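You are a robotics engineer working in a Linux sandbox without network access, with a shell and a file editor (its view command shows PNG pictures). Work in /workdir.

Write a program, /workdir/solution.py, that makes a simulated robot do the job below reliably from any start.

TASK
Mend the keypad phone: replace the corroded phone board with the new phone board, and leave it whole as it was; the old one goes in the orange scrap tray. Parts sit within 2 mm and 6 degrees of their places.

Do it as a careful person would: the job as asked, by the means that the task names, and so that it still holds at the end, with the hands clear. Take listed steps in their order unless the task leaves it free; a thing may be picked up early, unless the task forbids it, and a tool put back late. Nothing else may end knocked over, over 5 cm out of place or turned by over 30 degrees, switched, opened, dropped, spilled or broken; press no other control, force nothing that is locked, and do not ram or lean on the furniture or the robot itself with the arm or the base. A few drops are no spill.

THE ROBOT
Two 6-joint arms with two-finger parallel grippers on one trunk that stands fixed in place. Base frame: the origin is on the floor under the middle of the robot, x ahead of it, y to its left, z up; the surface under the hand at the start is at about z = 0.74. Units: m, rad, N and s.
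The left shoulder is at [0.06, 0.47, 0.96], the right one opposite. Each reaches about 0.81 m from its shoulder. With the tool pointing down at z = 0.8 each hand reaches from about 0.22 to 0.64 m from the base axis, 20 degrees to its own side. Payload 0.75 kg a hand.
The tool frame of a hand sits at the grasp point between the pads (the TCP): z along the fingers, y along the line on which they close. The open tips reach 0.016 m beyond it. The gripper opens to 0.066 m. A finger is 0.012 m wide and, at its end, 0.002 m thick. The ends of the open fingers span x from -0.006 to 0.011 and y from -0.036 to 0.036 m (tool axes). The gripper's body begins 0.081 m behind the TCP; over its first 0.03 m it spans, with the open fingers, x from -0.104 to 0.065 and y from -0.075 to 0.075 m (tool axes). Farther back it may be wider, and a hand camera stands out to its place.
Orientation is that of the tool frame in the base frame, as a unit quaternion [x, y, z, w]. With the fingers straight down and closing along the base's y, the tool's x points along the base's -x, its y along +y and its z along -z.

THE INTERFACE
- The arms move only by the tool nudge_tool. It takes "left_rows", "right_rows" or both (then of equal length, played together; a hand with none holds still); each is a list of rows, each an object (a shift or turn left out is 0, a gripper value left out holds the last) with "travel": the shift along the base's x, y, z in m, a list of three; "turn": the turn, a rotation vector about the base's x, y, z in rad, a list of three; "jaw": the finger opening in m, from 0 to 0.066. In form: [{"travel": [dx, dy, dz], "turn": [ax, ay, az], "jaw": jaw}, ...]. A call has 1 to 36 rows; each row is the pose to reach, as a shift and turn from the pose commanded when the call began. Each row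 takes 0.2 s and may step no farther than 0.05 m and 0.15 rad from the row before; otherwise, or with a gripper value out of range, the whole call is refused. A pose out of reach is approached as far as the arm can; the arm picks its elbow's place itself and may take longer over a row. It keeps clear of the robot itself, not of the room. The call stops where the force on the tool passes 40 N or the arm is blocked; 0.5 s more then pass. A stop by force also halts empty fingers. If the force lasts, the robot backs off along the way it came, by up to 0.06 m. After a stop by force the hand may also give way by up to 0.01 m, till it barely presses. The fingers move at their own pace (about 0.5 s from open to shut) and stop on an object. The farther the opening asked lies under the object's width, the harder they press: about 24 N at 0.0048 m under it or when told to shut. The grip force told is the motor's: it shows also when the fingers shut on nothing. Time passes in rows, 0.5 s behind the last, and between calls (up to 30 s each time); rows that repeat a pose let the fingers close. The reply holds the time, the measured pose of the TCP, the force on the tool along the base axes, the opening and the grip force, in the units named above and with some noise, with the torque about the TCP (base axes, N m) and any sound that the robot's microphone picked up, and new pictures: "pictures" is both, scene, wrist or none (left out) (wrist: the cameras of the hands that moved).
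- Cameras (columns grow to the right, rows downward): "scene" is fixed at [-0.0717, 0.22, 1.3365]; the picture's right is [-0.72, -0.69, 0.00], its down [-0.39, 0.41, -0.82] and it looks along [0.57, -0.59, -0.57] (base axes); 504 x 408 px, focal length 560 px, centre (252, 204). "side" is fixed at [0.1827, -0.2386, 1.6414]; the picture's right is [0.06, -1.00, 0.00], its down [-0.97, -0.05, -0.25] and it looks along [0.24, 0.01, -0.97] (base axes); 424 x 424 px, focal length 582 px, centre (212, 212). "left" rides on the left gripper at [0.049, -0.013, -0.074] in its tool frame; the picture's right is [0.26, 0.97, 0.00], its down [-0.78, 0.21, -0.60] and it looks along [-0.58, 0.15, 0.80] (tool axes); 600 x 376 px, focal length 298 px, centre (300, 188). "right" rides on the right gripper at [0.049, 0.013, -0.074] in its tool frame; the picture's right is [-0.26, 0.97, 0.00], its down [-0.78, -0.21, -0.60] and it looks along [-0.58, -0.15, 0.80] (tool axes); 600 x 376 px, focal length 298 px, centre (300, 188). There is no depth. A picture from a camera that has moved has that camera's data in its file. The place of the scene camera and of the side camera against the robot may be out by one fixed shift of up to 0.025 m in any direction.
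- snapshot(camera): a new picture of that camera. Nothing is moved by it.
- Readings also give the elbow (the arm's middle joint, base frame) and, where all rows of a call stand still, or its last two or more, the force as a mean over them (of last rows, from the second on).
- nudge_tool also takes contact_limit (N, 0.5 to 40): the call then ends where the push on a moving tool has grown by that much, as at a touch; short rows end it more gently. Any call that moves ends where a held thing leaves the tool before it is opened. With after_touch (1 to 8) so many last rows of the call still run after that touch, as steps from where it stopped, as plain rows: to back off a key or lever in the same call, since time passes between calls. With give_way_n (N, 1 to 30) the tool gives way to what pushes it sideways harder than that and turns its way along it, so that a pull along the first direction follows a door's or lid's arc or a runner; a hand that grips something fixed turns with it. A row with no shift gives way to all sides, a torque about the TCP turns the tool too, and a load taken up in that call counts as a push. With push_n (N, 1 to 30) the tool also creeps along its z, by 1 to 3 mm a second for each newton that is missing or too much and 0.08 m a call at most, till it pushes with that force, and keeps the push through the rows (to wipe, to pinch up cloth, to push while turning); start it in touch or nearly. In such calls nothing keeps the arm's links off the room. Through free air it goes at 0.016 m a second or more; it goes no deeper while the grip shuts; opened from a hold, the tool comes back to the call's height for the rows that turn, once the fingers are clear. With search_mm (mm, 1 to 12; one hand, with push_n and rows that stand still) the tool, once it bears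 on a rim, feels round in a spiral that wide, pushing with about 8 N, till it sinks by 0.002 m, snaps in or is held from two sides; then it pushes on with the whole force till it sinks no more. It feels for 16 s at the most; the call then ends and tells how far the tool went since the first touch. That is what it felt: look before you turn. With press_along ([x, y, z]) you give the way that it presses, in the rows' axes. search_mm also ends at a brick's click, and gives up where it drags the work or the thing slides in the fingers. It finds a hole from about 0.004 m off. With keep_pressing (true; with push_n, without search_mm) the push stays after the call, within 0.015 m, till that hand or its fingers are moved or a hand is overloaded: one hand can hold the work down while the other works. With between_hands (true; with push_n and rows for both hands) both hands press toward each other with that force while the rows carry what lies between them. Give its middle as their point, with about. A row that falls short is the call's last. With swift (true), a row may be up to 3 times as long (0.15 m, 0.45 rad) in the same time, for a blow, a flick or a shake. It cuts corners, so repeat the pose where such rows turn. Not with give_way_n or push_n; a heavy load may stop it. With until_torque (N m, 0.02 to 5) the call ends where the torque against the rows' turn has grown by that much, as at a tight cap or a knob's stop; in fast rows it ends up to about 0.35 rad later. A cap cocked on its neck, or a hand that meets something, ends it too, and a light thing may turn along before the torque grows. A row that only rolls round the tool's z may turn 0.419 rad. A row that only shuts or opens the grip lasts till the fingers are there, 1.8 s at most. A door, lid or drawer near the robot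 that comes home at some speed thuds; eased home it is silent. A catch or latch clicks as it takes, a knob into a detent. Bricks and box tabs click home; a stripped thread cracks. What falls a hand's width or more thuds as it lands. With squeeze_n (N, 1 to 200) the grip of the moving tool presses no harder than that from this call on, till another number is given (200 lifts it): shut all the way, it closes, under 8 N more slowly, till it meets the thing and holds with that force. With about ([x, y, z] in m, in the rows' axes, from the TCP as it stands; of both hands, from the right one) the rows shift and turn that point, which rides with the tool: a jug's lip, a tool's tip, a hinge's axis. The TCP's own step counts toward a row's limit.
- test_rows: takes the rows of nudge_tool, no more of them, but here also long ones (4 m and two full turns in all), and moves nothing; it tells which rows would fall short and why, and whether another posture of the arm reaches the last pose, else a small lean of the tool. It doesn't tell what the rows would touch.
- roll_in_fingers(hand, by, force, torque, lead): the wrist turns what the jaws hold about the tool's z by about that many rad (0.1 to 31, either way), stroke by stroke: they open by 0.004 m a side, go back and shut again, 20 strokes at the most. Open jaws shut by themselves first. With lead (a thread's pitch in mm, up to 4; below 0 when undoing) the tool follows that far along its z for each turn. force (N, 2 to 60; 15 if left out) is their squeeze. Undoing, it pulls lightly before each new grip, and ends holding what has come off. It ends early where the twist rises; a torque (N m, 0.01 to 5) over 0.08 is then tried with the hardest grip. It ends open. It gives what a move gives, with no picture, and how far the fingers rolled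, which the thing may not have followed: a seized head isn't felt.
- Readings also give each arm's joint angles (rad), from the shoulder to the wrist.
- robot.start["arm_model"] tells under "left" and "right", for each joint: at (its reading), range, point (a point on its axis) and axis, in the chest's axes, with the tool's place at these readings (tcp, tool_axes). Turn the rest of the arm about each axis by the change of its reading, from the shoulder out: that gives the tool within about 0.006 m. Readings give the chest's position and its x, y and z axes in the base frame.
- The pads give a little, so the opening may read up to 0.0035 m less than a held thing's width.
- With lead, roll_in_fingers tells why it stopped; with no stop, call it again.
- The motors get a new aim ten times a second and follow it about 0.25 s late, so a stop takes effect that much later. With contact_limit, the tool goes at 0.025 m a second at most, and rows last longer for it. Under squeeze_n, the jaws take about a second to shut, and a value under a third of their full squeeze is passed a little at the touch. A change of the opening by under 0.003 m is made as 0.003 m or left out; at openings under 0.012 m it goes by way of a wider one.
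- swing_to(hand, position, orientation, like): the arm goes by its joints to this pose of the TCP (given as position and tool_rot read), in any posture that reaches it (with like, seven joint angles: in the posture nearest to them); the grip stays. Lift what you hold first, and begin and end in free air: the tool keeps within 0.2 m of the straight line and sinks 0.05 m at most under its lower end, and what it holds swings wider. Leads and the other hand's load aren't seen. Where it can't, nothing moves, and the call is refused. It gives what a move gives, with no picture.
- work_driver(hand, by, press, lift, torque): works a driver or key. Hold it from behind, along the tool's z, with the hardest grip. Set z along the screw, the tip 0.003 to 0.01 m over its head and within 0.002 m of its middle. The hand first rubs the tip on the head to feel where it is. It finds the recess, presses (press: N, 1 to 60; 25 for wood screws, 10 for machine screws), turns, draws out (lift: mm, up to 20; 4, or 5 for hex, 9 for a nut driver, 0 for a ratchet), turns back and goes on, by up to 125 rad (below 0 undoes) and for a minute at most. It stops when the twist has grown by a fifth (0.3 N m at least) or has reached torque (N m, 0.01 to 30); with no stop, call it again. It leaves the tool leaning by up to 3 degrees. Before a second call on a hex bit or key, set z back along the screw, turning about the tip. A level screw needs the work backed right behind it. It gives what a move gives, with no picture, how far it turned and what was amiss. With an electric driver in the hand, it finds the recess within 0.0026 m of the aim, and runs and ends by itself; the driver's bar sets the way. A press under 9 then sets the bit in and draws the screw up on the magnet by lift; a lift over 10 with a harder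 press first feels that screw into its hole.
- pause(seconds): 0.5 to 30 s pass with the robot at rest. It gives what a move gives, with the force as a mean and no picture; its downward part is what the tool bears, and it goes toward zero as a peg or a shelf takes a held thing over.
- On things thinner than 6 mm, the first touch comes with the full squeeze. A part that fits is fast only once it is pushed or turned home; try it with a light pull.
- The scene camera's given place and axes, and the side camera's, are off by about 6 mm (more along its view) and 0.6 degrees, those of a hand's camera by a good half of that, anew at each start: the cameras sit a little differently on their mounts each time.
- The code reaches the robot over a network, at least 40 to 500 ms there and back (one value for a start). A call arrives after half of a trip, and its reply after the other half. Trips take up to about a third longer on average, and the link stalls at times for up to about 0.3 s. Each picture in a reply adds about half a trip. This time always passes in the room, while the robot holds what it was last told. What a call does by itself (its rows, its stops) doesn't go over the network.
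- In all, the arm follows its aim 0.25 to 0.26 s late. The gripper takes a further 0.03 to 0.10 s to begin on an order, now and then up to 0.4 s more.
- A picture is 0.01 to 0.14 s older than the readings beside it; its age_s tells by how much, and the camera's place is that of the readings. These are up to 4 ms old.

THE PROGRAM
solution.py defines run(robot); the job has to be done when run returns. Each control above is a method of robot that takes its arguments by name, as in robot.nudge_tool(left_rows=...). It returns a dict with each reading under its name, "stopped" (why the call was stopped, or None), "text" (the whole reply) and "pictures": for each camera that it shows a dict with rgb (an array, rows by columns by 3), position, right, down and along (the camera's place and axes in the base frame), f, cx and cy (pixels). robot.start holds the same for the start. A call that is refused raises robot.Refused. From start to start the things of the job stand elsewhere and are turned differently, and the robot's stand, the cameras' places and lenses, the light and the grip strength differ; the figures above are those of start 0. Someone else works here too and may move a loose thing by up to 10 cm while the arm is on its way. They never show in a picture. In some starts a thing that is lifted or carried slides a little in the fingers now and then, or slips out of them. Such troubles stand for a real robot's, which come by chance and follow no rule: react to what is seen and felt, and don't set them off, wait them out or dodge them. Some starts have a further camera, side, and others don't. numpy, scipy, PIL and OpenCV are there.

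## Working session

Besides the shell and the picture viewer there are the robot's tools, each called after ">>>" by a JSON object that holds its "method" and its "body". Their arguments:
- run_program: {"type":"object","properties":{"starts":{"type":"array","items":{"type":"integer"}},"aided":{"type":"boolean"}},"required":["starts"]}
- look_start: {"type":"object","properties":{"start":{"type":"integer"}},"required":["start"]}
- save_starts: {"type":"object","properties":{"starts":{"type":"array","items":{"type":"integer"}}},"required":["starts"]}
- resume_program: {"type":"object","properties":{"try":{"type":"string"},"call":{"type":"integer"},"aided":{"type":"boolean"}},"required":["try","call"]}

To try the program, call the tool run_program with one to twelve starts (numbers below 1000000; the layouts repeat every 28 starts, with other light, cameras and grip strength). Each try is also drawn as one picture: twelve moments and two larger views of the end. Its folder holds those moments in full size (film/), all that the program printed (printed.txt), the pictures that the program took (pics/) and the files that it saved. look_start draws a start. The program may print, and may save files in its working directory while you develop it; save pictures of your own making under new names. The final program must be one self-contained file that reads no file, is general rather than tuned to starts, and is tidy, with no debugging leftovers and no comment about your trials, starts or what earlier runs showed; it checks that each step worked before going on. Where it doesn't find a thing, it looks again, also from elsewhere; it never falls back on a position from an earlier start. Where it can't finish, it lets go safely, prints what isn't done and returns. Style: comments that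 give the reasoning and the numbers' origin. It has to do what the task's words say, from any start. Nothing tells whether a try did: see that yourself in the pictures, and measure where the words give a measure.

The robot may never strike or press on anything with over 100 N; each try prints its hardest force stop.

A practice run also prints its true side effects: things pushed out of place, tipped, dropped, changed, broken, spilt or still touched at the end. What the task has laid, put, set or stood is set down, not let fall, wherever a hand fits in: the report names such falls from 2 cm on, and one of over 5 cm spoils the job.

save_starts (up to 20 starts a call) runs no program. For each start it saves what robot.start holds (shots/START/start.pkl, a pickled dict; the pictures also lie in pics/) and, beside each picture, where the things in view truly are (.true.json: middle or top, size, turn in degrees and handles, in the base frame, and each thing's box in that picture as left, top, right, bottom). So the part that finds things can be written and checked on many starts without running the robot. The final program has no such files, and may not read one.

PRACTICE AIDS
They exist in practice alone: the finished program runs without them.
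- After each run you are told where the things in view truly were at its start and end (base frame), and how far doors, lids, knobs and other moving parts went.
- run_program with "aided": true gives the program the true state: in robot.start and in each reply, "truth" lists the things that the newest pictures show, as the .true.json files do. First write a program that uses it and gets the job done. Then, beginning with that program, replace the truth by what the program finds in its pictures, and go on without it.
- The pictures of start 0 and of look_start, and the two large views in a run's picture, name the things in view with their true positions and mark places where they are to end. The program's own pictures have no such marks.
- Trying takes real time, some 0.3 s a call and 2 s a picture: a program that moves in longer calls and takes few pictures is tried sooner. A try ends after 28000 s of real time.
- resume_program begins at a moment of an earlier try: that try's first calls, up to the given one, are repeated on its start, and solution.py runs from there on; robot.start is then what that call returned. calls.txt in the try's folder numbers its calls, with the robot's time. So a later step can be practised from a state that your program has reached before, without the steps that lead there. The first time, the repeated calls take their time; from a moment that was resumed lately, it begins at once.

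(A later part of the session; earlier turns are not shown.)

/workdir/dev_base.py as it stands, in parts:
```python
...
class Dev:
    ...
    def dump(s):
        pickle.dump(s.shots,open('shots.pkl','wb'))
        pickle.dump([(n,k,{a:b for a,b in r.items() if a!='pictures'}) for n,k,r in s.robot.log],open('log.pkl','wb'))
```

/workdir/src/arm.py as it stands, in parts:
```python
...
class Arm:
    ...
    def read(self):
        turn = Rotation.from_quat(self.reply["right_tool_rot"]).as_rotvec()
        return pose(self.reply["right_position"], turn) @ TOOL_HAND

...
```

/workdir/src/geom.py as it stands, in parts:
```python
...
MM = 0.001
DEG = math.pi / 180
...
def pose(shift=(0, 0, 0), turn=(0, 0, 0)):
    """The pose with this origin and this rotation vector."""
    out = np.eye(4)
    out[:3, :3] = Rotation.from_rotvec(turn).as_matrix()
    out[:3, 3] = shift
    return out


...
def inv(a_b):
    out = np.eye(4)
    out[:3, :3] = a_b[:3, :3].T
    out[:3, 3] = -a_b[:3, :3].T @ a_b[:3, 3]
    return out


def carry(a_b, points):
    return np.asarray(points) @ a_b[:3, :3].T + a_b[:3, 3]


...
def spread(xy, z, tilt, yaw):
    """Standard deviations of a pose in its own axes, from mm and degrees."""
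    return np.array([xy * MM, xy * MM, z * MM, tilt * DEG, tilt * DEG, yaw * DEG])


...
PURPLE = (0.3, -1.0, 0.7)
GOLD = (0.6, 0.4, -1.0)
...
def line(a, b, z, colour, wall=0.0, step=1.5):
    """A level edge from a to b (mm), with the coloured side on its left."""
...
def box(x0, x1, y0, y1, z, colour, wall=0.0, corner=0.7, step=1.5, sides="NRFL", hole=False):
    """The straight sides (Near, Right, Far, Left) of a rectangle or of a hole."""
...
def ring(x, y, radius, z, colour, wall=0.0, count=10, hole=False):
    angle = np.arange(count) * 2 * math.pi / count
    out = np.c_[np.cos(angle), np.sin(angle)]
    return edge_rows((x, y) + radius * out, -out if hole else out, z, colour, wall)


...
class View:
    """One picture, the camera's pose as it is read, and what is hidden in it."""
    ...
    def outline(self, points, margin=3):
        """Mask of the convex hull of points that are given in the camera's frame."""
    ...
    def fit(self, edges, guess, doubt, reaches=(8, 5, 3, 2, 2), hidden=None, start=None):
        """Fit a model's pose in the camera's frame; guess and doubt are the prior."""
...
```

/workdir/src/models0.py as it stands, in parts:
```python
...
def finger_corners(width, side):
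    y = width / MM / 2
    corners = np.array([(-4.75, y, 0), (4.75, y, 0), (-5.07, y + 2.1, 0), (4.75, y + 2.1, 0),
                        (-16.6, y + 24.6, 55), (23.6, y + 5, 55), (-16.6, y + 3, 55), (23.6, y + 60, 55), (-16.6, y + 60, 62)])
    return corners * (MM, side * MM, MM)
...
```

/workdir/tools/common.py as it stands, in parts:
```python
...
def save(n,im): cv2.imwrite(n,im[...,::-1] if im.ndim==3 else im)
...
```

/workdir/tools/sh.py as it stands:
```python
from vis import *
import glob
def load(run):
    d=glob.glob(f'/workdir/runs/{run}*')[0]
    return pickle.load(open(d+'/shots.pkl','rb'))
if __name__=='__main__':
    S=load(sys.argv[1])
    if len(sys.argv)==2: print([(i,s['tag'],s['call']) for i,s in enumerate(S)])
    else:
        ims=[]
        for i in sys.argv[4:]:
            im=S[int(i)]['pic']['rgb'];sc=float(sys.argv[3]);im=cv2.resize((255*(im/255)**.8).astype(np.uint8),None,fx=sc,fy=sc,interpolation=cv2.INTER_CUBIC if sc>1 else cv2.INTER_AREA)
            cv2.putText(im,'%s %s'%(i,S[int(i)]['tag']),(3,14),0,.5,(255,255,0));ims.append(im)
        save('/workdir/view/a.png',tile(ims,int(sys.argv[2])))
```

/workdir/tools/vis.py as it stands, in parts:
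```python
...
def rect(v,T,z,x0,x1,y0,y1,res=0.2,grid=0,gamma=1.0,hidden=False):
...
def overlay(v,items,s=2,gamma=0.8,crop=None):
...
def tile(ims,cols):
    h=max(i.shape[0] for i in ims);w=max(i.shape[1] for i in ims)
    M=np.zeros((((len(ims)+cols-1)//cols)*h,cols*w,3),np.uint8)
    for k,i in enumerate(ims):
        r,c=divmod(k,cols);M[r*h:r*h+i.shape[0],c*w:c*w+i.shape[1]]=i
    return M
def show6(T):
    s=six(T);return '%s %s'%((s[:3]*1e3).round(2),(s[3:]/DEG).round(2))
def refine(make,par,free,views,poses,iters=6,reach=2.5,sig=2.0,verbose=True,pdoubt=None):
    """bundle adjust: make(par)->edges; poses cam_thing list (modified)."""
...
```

View /workdir/view/a.png

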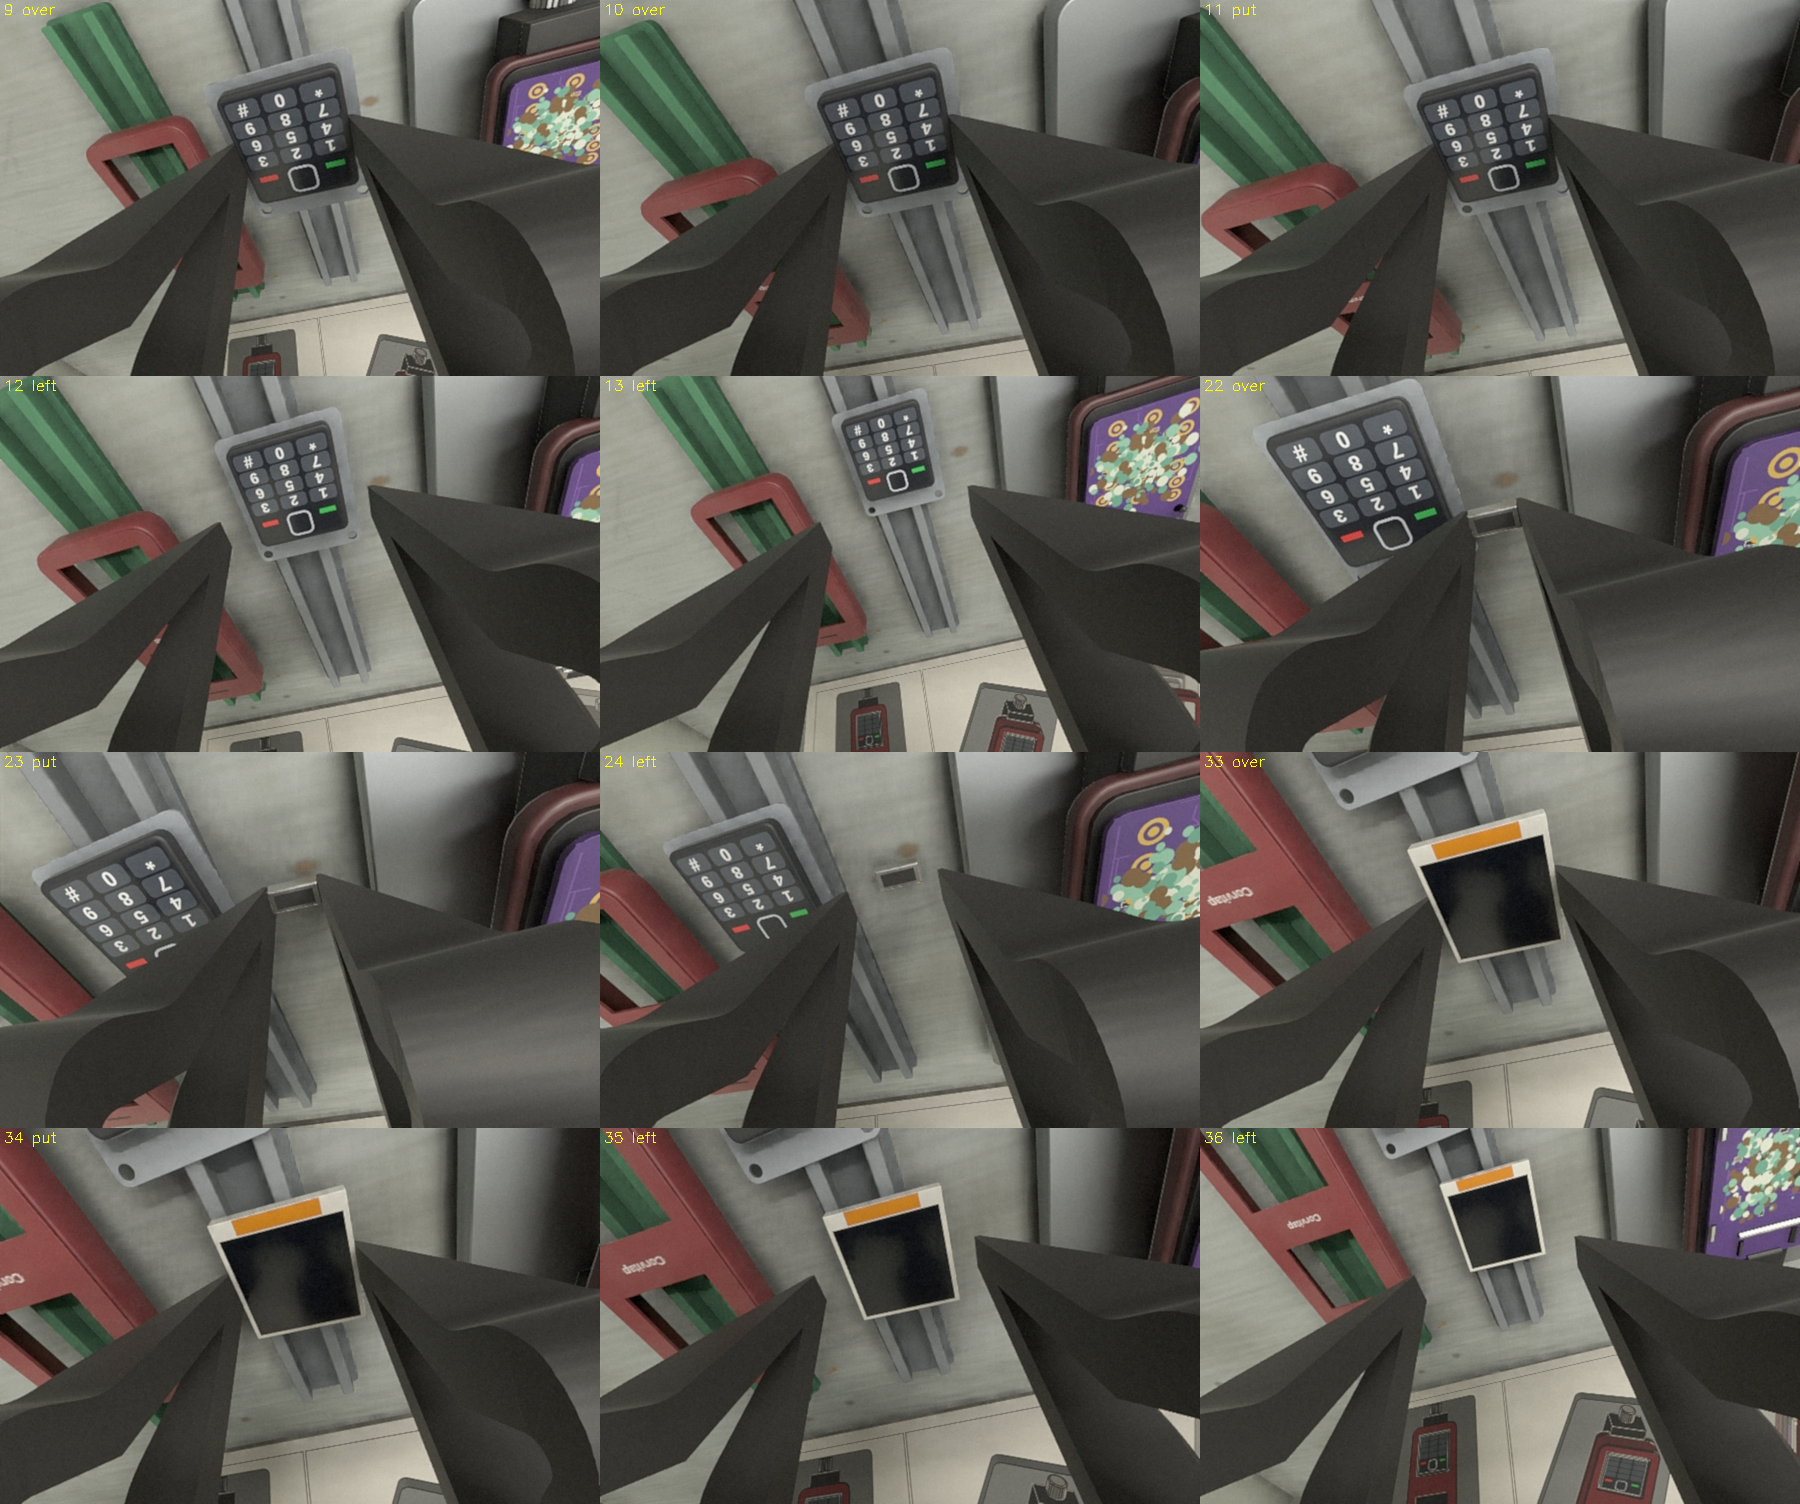

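```bash
cd /workdir
cat > tools/e9.py <<'E'
from sh import *
exec(open('src/models0.py').read())
S=load('007')
P=S[2]['hand']@S[2]['hand_cam']@S[2]['T']
def view(s):
    v=View(s['pic'])
    for side in (1,-1): v.hidden|=v.outline(carry(inv(s['hand_cam']),finger_corners(s['w'],side)))
    return v
if __name__=='__main__':
    ims=[]
    for i in (37,38,40,42):
        s=S[i];ims.append(rect(view(s),inv(s['hand']@s['hand_cam'])@P,39,-65,65,-30,30,res=0.13,grid=5,gamma=.7))
    save('view/a.png',tile(ims,4))
E
python3 tools/e9.py
```

```text
(no output)
```

View /workdir/view/a.png

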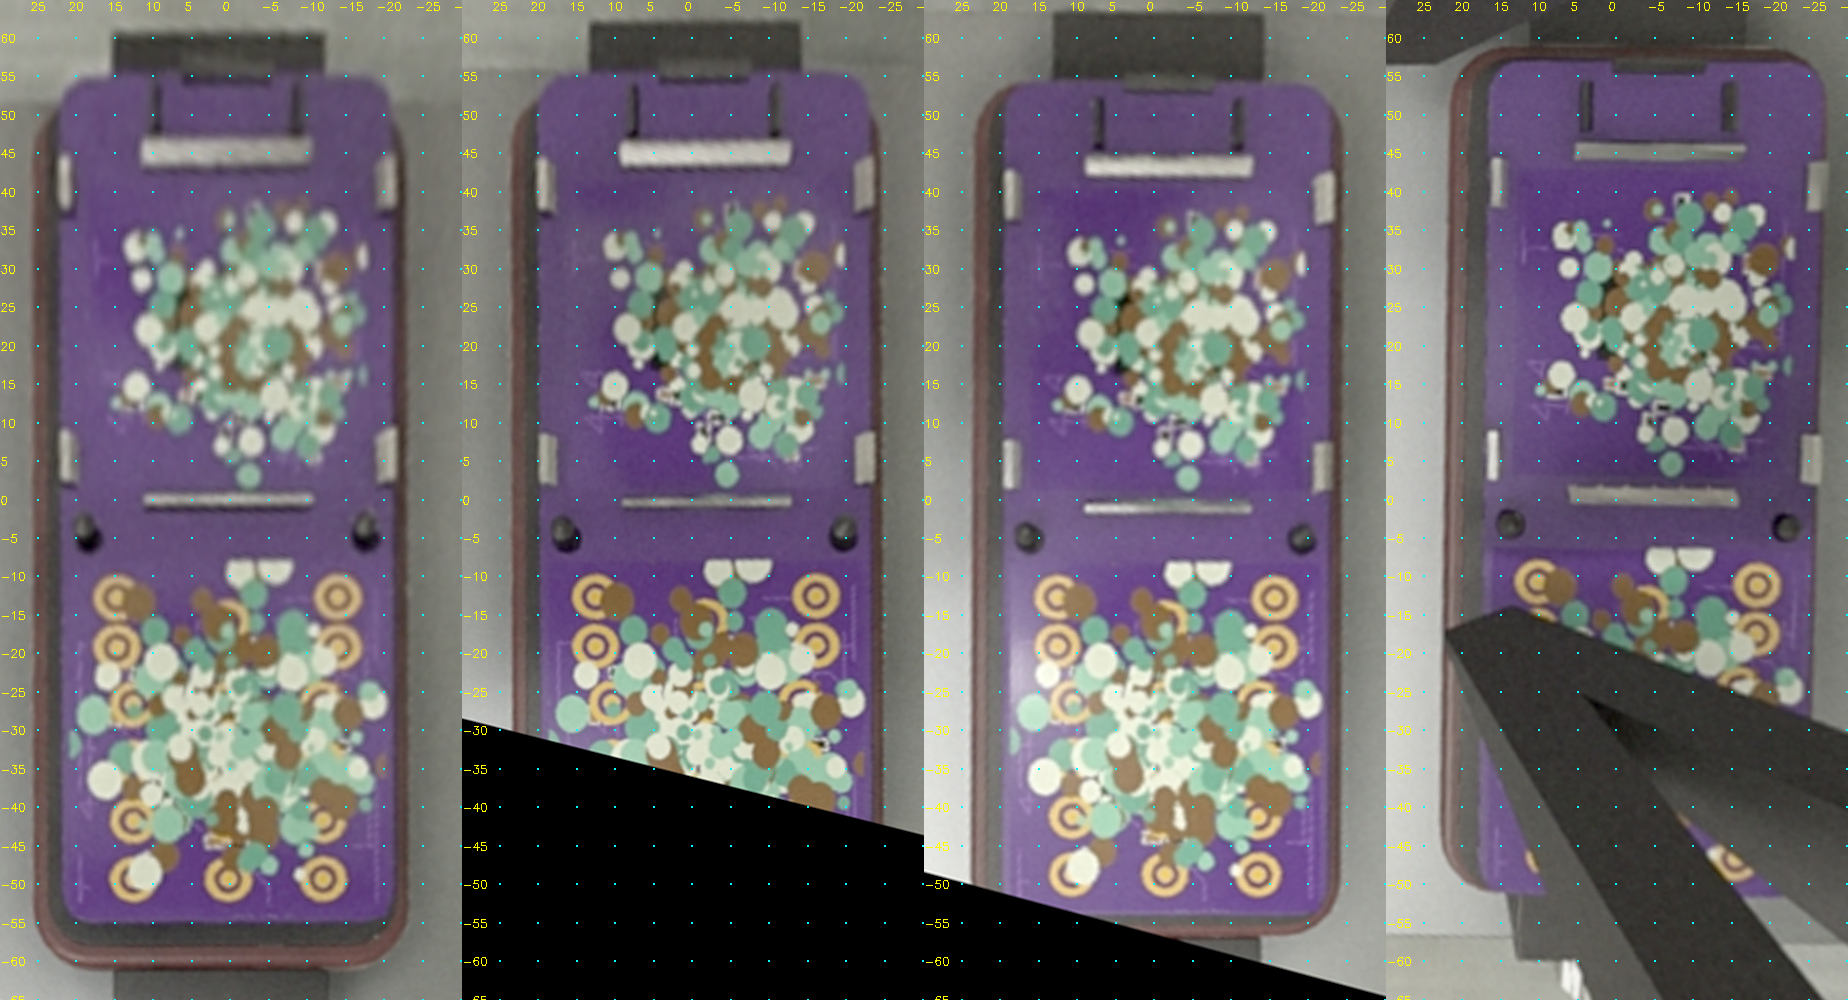

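```bash
cd /workdir && cat tools/common.py; cat tools/e5.py; python3 - <<'E'
import pickle,json
L=pickle.load(open('runs/004_start0/log.pkl','rb'))
print(type(L),len(L),type(L[1]))
print([ (k) for k in L[15]] if isinstance(L[15],dict) else [type(x) for x in L[15]])
t=json.load(open('shots/0/pics/000_right.true.json'));print(json.dumps(t)[:3000])
E
```

```text
import numpy as np,cv2,pickle,json
from scipy.spatial.transform import Rotation as Rot
def camR(p): return np.array([p['right'],p['down'],p['along']],float)
def proj(p,X):
    c=(np.asarray(X,float)-p['position'])@camR(p).T
    return np.stack([p['cx']+p['f']*c[...,0]/c[...,2],p['cy']+p['f']*c[...,1]/c[...,2]],-1)
def ortho(p,z,x0,x1,y0,y1,res=0.0002):
    xs=np.arange(x1,x0,-res);ys=np.arange(y1,y0,-res)
    X=np.stack(list(np.meshgrid(xs,ys,indexing='ij'))+[np.full((len(xs),len(ys)),z)],-1)
    uv=proj(p,X).astype(np.float32)
    return cv2.remap(p['rgb'],uv[...,0]-.5,uv[...,1]-.5,cv2.INTER_CUBIC)
def save(n,im): cv2.imwrite(n,im[...,::-1] if im.ndim==3 else im)
class Kin:
    def __init__(s,start,side='right'):
        m=start['arm_model'][side]; s.idx=[0,1,3,4,5,6]
        s.at=np.array(m['at'])[s.idx]; s.pt=np.array(m['point'])[s.idx]+start['chest position']; s.ax=np.array(m['axis'])[s.idx]
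        s.ax/=np.linalg.norm(s.ax,axis=1)[:,None]
        s.tcp=np.array(m['tcp'])+start['chest position']; s.R=Rot.from_matrix(np.array(m['tool_axes']).T)
    def fk(s,q):
        R=np.eye(3);t=np.zeros(3);A=[];P=[]
        for i in range(6):
            a=R@s.ax[i];p=R@s.pt[i]+t;A.append(a);P.append(p)
            r=Rot.from_rotvec(a*(q[i]-s.at[i])).as_matrix()
            R=r@R;t=r@(t-p)+p
        x=R@s.tcp+t
        J=np.array([np.r_[np.cross(a,x-p),a] for a,p in zip(A,P)]).T
        return x,Rot.from_matrix(R)*s.R,J
    def ik(s,x,R,q):
        q=np.array(q,float)
        for _ in range(8):
            x0,R0,J=s.fk(q); q+=np.linalg.solve(J,np.r_[x-x0,(R*R0.inv()).as_rotvec()])
        return q
from vis import *
L=pickle.load(open('runs/004_start0/log.pkl','rb'))
def make(p):
    return np.vstack([box(-p['hl'],p['hl'],-p['hw'],p['hw'],46.6-p['dz'],RED,ONLY_FAR,corner=9),
      box(p['s0'],p['s1'],-p['sw'],p['sw'],46.6,RED,ONLY_FAR,hole=True,corner=1.5),
      box(p['k0'],p['k1'],-p['kw'],p['kw'],46.6,RED,ONLY_FAR,hole=True,corner=1.5)])
par=dict(hl=59.88,hw=26,s0=7.46,s1=41,sw=16.36,k0=-51.68,k1=-10.39,kw=18.56,dz=.86)
E=make(par);E[:,:3]=(E[:,:3]-(0,0,.0466))*.993+(0,0,.0466)
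M=pose((-.04866,.01296,.0906),(2.0492,1.5777,.5222))
CH=inv(M)@pose(np.array([-2.38,.16,7.39])*MM,np.array([.19,.19,-.18])*DEG)
K=Kin(pickle.load(open('shots/0/start.pkl','rb')))
for i in list(range(1,9))+list(range(21,67)):
    v=View(L[i]['pictures']['right'])
    G=inv(v.read)@pose((0.446,-0.239,0.746),(0.02,-.02,0.04))
    f=v.fit(E,G,spread(8,8,3,3),reaches=(20,14,10,6,4,3,2,2))
    true=pose((.445,-.245,.74))@inv(f.pose)@CH; read=v.read@inv(M)
    dx=true[:3,3]-read[:3,3];dw=turn_of(true@inv(read))
    q=np.array(L[i]['right_joint angles'])[K.idx];J=K.fk(q)[2]
    dq=np.linalg.solve(J,np.r_[dx+np.cross(dw,read[:3,2]*.016),dw])
    print(i,'cmd',L[i]['cmd'][0]*1e3,'true',true[:3,3]*1e3,'true-read',dx*1e3,dw/DEG,'dq',(dq*1e3).round(0))
<class 'list'> 73 <class 'dict'>
['stopped', 'text', 'clock', 'left_position', 'left_tool_rot', 'left_ft_force', 'left_mean force', 'left_ft_torque', 'left_width', 'left_grasp_force', 'left_joint angles', 'left_elbow', 'right_position', 'right_tool_rot', 'right_ft_force', 'right_mean force', 'right_ft_torque', 'right_width', 'right_grasp_force', 'right_joint angles', 'right_elbow', "right joints allow a turn about the tool's z of", 'chest position', 'chest axes', 'pictures', 'cmd', 'tag']
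{"time_s": 0.0, "things": [{"name": "new phone board", "centre": [0.441, -0.15, 0.755], "size": [0.043, 0.11, 0.005], "yaw": -89.0, "tilt": 0, "foot_top_z": [0.752, 0.757], "box": [472, 26, 519, 111]}, {"name": "small phone screen", "centre": [0.467, -0.245, 0.782], "size": [0.038, 0.042, 0.005], "yaw": -90.0, "tilt": 0, "foot_top_z": [0.779, 0.784], "box": [399, 130, 414, 156]}, {"name": "black keypad", "centre": [0.418, -0.245, 0.783], "size": [0.043, 0.052, 0.007], "yaw": -90.0, "tilt": 0, "foot_top_z": [0.779, 0.787], "box": [391, 69, 430, 117]}, {"name": "red front cover", "centre": [0.445, -0.245, 0.78], "size": [0.052, 0.119, 0.012], "yaw": -90.0, "tilt": 0, "foot_top_z": [0.774, 0.787], "box": [381, 58, 438, 169]}, {"name": "scrap", "top": [0.445, -0.05, 0.744], "size": [0.069, 0.144], "yaw": -90.0}, {"name": "woofer", "centre": [0.315, 0.105, 0.756], "size": [0.052, 0.052, 0.031], "yaw": -90.0, "tilt": 0, "foot_top_z": [0.74, 0.771]}, {"name": "woofer", "centre": [0.405, 0.105, 0.756], "size": [0.052, 0.052, 0.031], "yaw": -90.0, "tilt": 0, "foot_top_z": [0.74, 0.771]}, {"name": "orange scrap tray", "centre": [0.445, -0.05, 0.751], "size": [0.075, 0.15, 0.022], "yaw": -90.0, "tilt": 0, "foot_top_z": [0.74, 0.762], "box": [540, 0, 600, 120]}, {"name": "tweeter", "centre": [0.49, 0.105, 0.752], "size": [0.032, 0.032, 0.023], "yaw": -90.0, "tilt": 0, "foot_top_z": [0.74, 0.763]}, {"name": "blue board rest", "centre": [0.44, -0.15, 0.746], "size": [0.03, 0.124, 0.012], "yaw": -89.0, "tilt": 0, "foot_top_z": [0.74, 0.752], "box": [473, 18, 507, 86]}, {"name": "grey front panel", "centre": [0.405, 0.197, 0.748], "size": [0.059, 0.215, 0.016], "yaw": -90.0, "tilt": 0, "foot_top_z": [0.74, 0.756]}, {"name": "grey parts rest", "centre": [0.43, -0.35, 0.746], "size": [0.03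, 0.2, 0.012], "yaw": -90.0, "tilt": 0, "foot_top_z": [0.74, 0.752], "box": [280, 29, 344, 186]}, {"name": "phone holder", "centre": [0.445, -0.245, 0.762], "size": [0.096, 0.168, 0.043], "yaw": -90.0, "tilt": 0, "foot_top_z": [0.74, 0.783], "box": [352, 20, 448, 175]}, {"name": "green parts rest", "centre": [0.43, -0.425, 0.746], "size": [0.03, 0.2, 0.012], "yaw": -90.0, "tilt": 0, "foot_top_z": [0.74, 0.752], "box": [217, 51, 294, 198]}, {"name": "phone leaflet", "centre": [0.625, -0.274, 0.887], "size": [0.42, 0.126, 0.293], "yaw": -88.0, "tilt": 0, "foot_top_z": [0.74, 1.033], "box": [251, 180, 600, 376]}, {"name": "brown speaker cabinet", "centre": [0.405, 0.3, 0.771], "size": [0.076, 0.232, 0.062], "yaw": -90.0, "tilt": 0, "foot_top_z": [0.74, 0.802]}]}
```

```bash
cd /workdir && cat > tools/e10.py <<'E'
from e9 import *
L=pickle.load(open('runs/004_start0/log.pkl','rb'))
def vw(r,hc):
    v=View(r['pictures']['right'])
    for side in (1,-1): v.hidden|=v.outline(carry(inv(hc),finger_corners(r['right_width'],side)))
    return v
HC=S[2]['hand_cam']
def hand(r):
    return pose(r['right_position'],Rotation.from_quat(r['right_tool_rot']).as_rotvec())@pose((0.0035,0,0.016),(0,math.pi,0))
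if __name__=='__main__':
    ims=[cv2.resize((255*(L[i]['pictures']['right']['rgb']/255)**.8).astype(np.uint8),None,fx=1,fy=1) for i in range(8,20)]
    save('view/a.png',tile(ims,3))
E
python3 tools/e10.py
```

```text
(no output)
```

View /workdir/view/a.png

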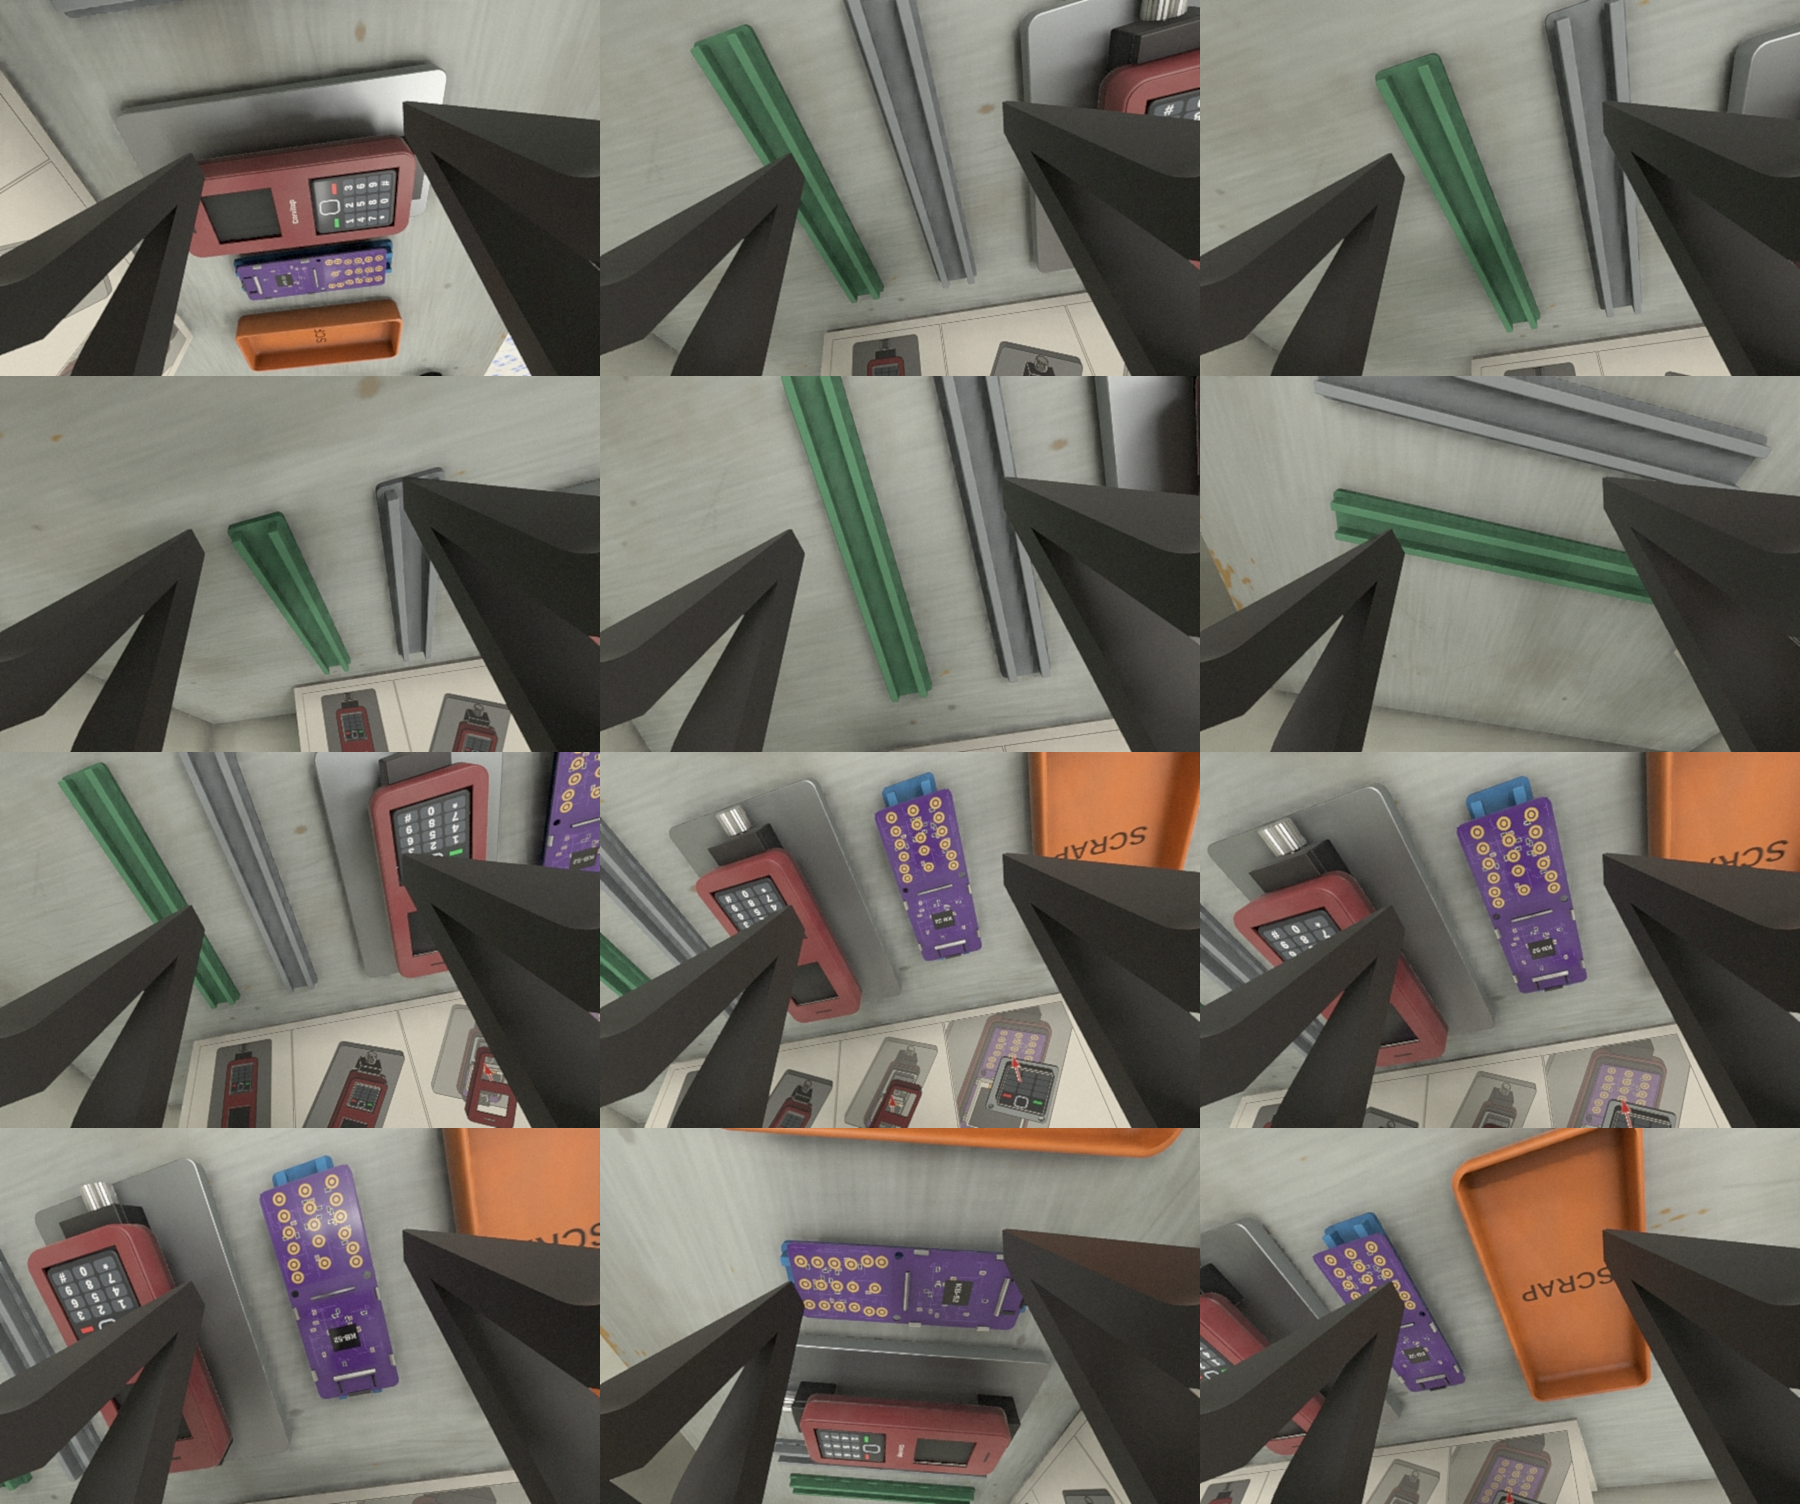

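```bash
cd /workdir && cat > tools/e11.py <<'E'
from e10 import *
NP=tuple(-np.array(PURPLE))
def board(p,pads=False,holes=False):
    z=39;t=p['tz']
    E=[box(-p['l0'],p['l1'],-p['w'],p['w'],z,PURPLE,wall=p['th'],corner=5,step=2,sides='NRL'),
       line((p['l1'],-17),(p['l1'],-8),z,PURPLE,p['th']),line((p['l1'],8),(p['l1'],17),z,PURPLE,p['th'])]
    # leave out outline beside tabs
    O=np.vstack(E);x=O[:,0]/MM;keep=~((abs(O[:,1])>.02)&((abs(x-5.3)<4.5)|(abs(x-40)<4.5)));E=[O[keep]]
    for x0,x1 in ((p['a0'],p['a1']),(p['b0'],p['b1'])):
        E.append(box(x0,x1,p['ty'],p['w'],t,NP,wall=t-z,corner=.5,step=1,sides='NRF'))
        E.append(box(x0,x1,-p['w'],-p['ty'],t,NP,wall=t-z,corner=.5,step=1,sides='NLF'))
    E.append(box(p['c0'],p['c1'],-p['cw'],p['cw'],p['cz'],NP,wall=p['cz']-z,corner=.4,step=1.5))
    E.append(box(p['d0'],p['d1'],-p['cw'],p['cw'],p['cz'],NP,wall=p['cz']-z,corner=.4,step=1.5))
    if holes:
        for s in (1,-1):E.append(ring(p['hx'],s*p['hy'],p['hr'],z,NP))
    if pads:
        for k,(x,y) in enumerate(PADS(p)):E.append(ring(x,y,p['pr'],z,GOLD,count=8))
    return np.vstack(E)
def PADS(p):
    o=[(p['px']+p['pd']*r,c*p['py']) for r in range(4) for c in (-1,0,1)]
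    o+=[(p['qx%d'%r],c*p['qy']) for r in (0,1) for c in (-1,1)]+[(p['mx'],0)]
    return o
par=dict(l0=55,l1=55,w=21.5,th=3,tz=41,a0=2,a1=8.5,b0=37,b1=43.5,ty=19.6,c0=-1.3,c1=0,d0=43.5,d1=45,cw=10.7,cz=41,hx=-4.5,hy=18,hr=2,pr=3,px=-49,pd=7.5,py=12.3,qx0=-19,qx1=-12.5,qy=14.3,mx=-16)
if __name__=='__main__':
    V=[view(S[i]) for i in range(37,44)];G=[inv(s['hand']@s['hand_cam'])@P for s in S[37:44]]
    T=[]
    for v,g in zip(V,G):
        f=v.fit(board(par),g,spread(4,3,2,2),reaches=(14,10,7,5,3,2,2));T.append(f.pose);print(f.hits,round(f.share,2),show6(inv(g)@f.pose))
    V2=[vw(L[i],HC) for i in (15,16,17,18)];T2=[]
    for v,i in zip(V2,(15,16,17,18)):
        g=inv(hand(L[i])@HC)@pose((0.441,-0.146,0.72),(0.02,-.02,0.05))
        f=v.fit(board(par),g,spread(8,8,3,3),reaches=(20,14,10,7,5,3,2,2));T2.append(f.pose);print(f.hits,round(f.share,2),show6(inv(g)@f.pose))
    par=refine(lambda p:board(p),par,['l0','th','tz','a0','a1','b0','b1','ty','c0','c1','d0','d1','cw','cz','l1'],V+V2,TT:=T+T2,iters=10,reach=2)
    T,T2=TT[:7],TT[7:]
    par=refine(lambda p:board(p,True,True),par,['hx','hy','hr','pr','px','pd','py','qx0','qx1','qy','mx'],V2,T2,iters=10,reach=2.5)
    pickle.dump((par,T,T2),open('/tmp/e11.pkl','wb'))
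    ims=[rect(v,t,39,-65,65,-30,30,res=0.13,grid=5,gamma=.7) for v,t in ((V2[2],T2[2]),(V2[3],T2[3]))]
    save('view/a.png',np.hstack([tile(ims,2),tile([overlay(V[0],[(board(par),T[0])],3,crop=(230,10,400,270)),overlay(V2[2],[(board(par,1,1),T2[2])],3,crop=(245,10,415,280))],2)[:1000].copy() if 0 else cv2.resize(tile([overlay(V[0],[(board(par),T[0])],3,crop=(230,10,400,270)),overlay(V2[2],[(board(par,1,1),T2[2])],3,crop=(245,10,415,280))],2),(1000,1000))]))
E
python3 tools/e11.py
```

```text
182 0.85 [ 0.08 -0.19 -0.17] [-1.14  0.68  0.16]
143 0.78 [-0.11 -1.91  0.01] [-0.46 -0.22  0.26]
102 0.72 [-0.37 -2.97  0.02] [0.18 0.48 0.16]
172 0.82 [-0.01 -2.58 -2.18] [-1.45 -0.19 -0.19]
139 0.9 [ 0.75  0.22 -0.82] [ 0.92 -0.41  0.31]
131 0.75 [ 1.57 -5.55 -1.33] [-1.25 -1.13 -0.69]
160 0.82 [ 0.23 -1.54 -1.89] [-0.43 -0.84 -0.41]
204 0.95 [ 1.27  3.53 -4.15] [-0.71 -0.18  0.38]
206 0.96 [ 0.87  2.69 -3.78] [-1.08 -0.02  0.24]
199 0.93 [ 0.59  1.28 -5.88] [-0.61 -0.53 -0.24]
168 0.88 [ 2.12  2.35 -5.24] [ 1.85 -1.38  1.23]
rms px 0.303 l0=54.39(0.64) th=1.45(0.35) tz=39.86(0.27) a0=1.74(0.64) a1=7.99(0.64) b0=37.07(0.64) b1=43.25(0.65) ty=19.43(0.05) c0=-1.41(0.63) c1=0.28(0.63) d0=42.93(0.63) d1=45.22(0.64) cw=10.93(0.07) cz=40.44(0.17) l1=55.53(0.64)
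rms px 0.28 hx=-5.03(0.11) hy=18.02(0.10) hr=1.68(0.07) pr=3.06(0.02) px=-49.23(0.08) pd=7.64(0.03) py=12.42(0.05) qx0=-18.93(0.12) qx1=-12.47(0.12) qy=14.45(0.07) mx=-15.72(0.14)
```

View /workdir/view/a.png

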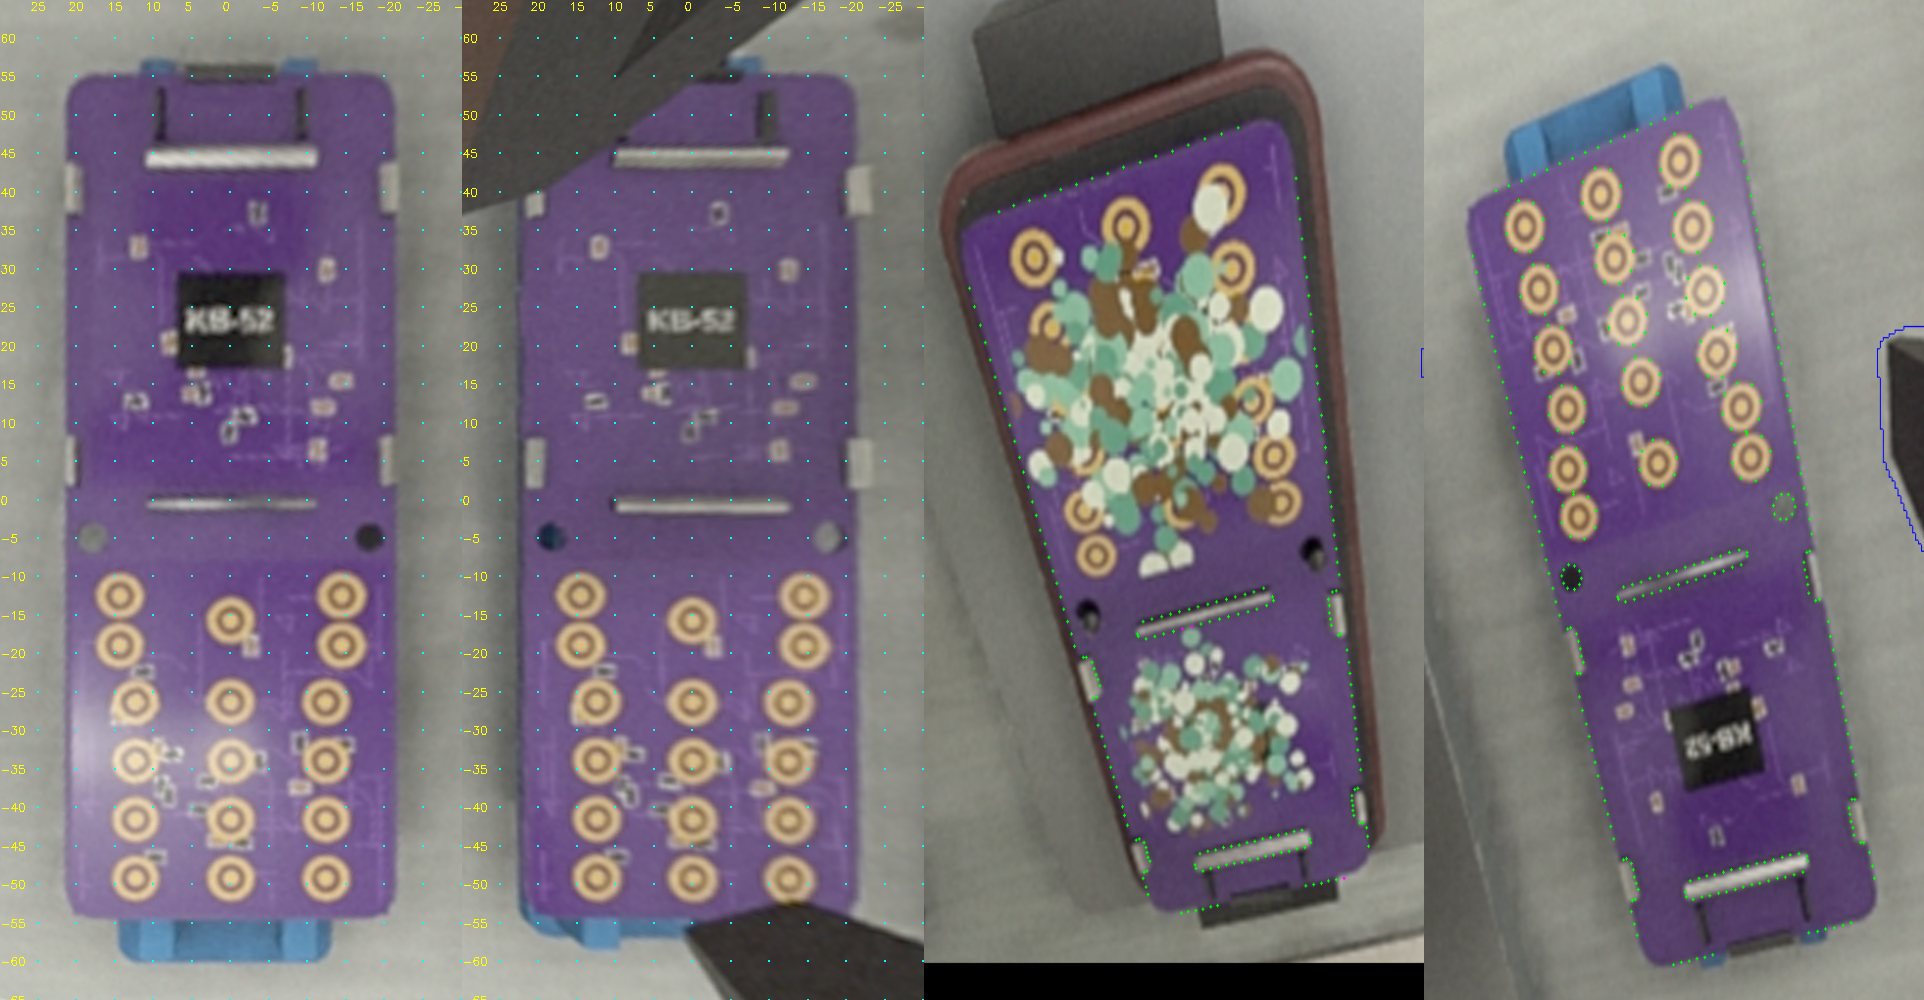

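```bash
cd /workdir && cat > tools/e12.py <<'E'
from vis import *
import glob
st=pickle.load(open('shots/0/start.pkl','rb'))
m=st['arm_model']['right'];print(m['range']);print([ (k,st[k]) for k in st if 'allow' in k])
for n in range(28):
    th={}
    for f in glob.glob(f'shots/{n}/pics/*.true.json'):
        for t in json.load(open(f))['things']: th[t['name']]=t
    l=th.get('phone leaflet');h=th['phone holder'];b=th['new phone board'];g=th['green parts rest'];t=th['orange scrap tray']
    yaw=(l['yaw']+90)*DEG;c=np.array(l['centre'][:2]);u=np.array([math.cos(yaw),math.sin(yaw)]);w=np.array([-u[1],u[0]])
    f=lambda p,dx=0:(round((0-(np.array(p[:2])+(dx,0)-c)@u-l['size'][1]/2)*1e3),round((np.array(p[:2])-c)@w*1e3))
    print(n,'holder',h['centre'][:2],'leaf',l['centre'][:2],l['yaw']+90,l['size'],'dist to foot: ear',f(h['centre'],.05),'board',f(b['centre']),'tray',f(t['centre']),'green',f(g['centre']))
E
python3 tools/e12.py
```

```text
[[-3.05433, 3.05433], [-1.81514, 1.22173], [0.0, 0.0], [0.03491, 3.10669], [-3.05433, 3.05433], [-1.8326, 2.19911], [-3.05433, 3.05433]]
[]
0 holder [0.445, -0.245] leaf [0.625, -0.274] 2.0 [0.42, 0.126, 0.293] dist to foot: ear (66, 35) board (117, 130) tray (109, 230) green (137, -144)
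1 holder [0.495, -0.245] leaf [0.674, -0.244] -1.0 [0.42, 0.126, 0.293] dist to foot: ear (66, -4) board (102, 92) tray (119, 191) green (128, -184)
2 holder [0.445, -0.245] leaf [0.619, -0.243] 1.0 [0.42, 0.126, 0.293] dist to foot: ear (61, 1) board (112, 102) tray (96, 190) green (129, -179)
3 holder [0.495, -0.245] leaf [0.679, -0.238] -2.0 [0.42, 0.126, 0.293] dist to foot: ear (71, -13) board (153, 92) tray (127, 181) green (129, -194)
4 holder [0.445, -0.245] leaf [0.611, -0.217] 0.0 [0.42, 0.126, 0.293] dist to foot: ear (53, -28) board (130, 89) tray (103, 167) green (118, -208)
5 holder [0.445, -0.245] leaf [0.624, -0.252] 1.0 [0.42, 0.126, 0.293] dist to foot: ear (66, 10) board (145, 113) tray (112, 205) green (134, -170)
6 holder [0.445, -0.245] leaf [0.624, -0.25] 3.0 [0.42, 0.126, 0.293] dist to foot: ear (66, 14) board (120, 127) tray (105, 209) green (140, -165)
7 holder [0.445, -0.245] leaf [0.626, -0.302] 1.0 [0.42, 0.126, 0.293] dist to foot: ear (67, 60) board (87, 164) tray (114, 255) green (135, -120)
8 holder [0.445, -0.245] leaf [0.626, -0.247] -1.0 [0.42, 0.126, 0.293] dist to foot: ear (68, -1) board (97, 107) tray (121, 194) green (130, -181)
9 holder [0.445, -0.245] leaf [0.633, -0.274] -1.0 [0.42, 0.126, 0.293] dist to foot: ear (75, 26) board (136, 125) tray (129, 221) green (137, -155)
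10 holder [0.445, -0.245] leaf [0.613, -0.194] 1.0 [0.42, 0.126, 0.293] dist to foot: ear (56, -48) board (164, 64) tray (102, 147) green (124, -228)
11 holder [0.445, -0.245] leaf [0.63, -0.206] 0.0 [0.42, 0.126, 0.293] dist to foot: ear (72, -39) board (79, 51) tray (122, 156) green (137, -219)
12 holder [0.445, -0.245] leaf [0.624, -0.256] 1.0 [0.42, 0.126, 0.293] dist to foot: ear (66, 14) board (134, 121) tray (112, 209) green (134, -166)
13 holder [0.445, -0.245] leaf [0.626, -0.292] 0.0 [0.42, 0.126, 0.293] dist to foot: ear (68, 47) board (168, 142) tray (118, 242) green (133, -133)
14 holder [0.445, -0.245] leaf [0.621, -0.257] -3.0 [0.42, 0.126, 0.293] dist to foot: ear (63, 3) board (148, 99) tray (124, 198) green (119, -178)
15 holder [0.445, -0.245] leaf [0.627, -0.291] -1.0 [0.42, 0.126, 0.293] dist to foot: ear (70, 43) board (134, 146) tray (123, 238) green (132, -137)
16 holder [0.495, -0.245] leaf [0.673, -0.218] 2.0 [0.42, 0.126, 0.293] dist to foot: ear (66, -21) board (178, 80) tray (109, 174) green (137, -200)
17 holder [0.445, -0.245] leaf [0.624, -0.16] -3.0 [0.42, 0.126, 0.293] dist to foot: ear (61, -94) board (151, 4) tray (122, 100) green (117, -275)
18 holder [0.445, -0.245] leaf [0.617, -0.301] 3.0 [0.42, 0.126, 0.293] dist to foot: ear (56, 65) board (90, 153) tray (96, 260) green (130, -114)
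19 holder [0.445, -0.245] leaf [0.622, -0.217] 1.0 [0.42, 0.126, 0.293] dist to foot: ear (64, -25) board (94, 75) tray (111, 170) green (133, -205)
20 holder [0.445, -0.245] leaf [0.628, -0.27] 2.0 [0.42, 0.126, 0.293] dist to foot: ear (69, 31) board (182, 134) tray (112, 226) green (140, -148)
21 holder [0.445, -0.245] leaf [0.616, -0.234] -1.0 [0.42, 0.126, 0.293] dist to foot: ear (58, -14) board (84, 92) tray (111, 181) green (120, -194)
22 holder [0.495, -0.245] leaf [0.682, -0.185] -1.0 [0.42, 0.126, 0.293] dist to foot: ear (73, -63) board (154, 38) tray (126, 132) green (135, -243)
23 holder [0.445, -0.245] leaf [0.625, -0.286] -2.0 [0.42, 0.126, 0.293] dist to foot: ear (68, 35) board (148, 151) tray (125, 230) green (127, -146)
24 holder [0.445, -0.245] leaf [0.616, -0.264] -1.0 [0.42, 0.126, 0.293] dist to foot: ear (58, 16) board (87, 111) tray (112, 211) green (120, -164)
25 holder [0.445, -0.245] leaf [0.62, -0.25] 1.0 [0.42, 0.126, 0.293] dist to foot: ear (62, 8) board (126, 106) tray (108, 203) green (130, -172)
26 holder [0.445, -0.245] leaf [0.629, -0.235] -2.0 [0.42, 0.126, 0.293] dist to foot: ear (71, -16) board (98, 82) tray (127, 178) green (129, -197)
27 holder [0.495, -0.245] leaf [0.683, -0.213] 1.0 [0.42, 0.126, 0.293] dist to foot: ear (76, -29) board (130, 71) tray (130, 173) green (144, -208)
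```

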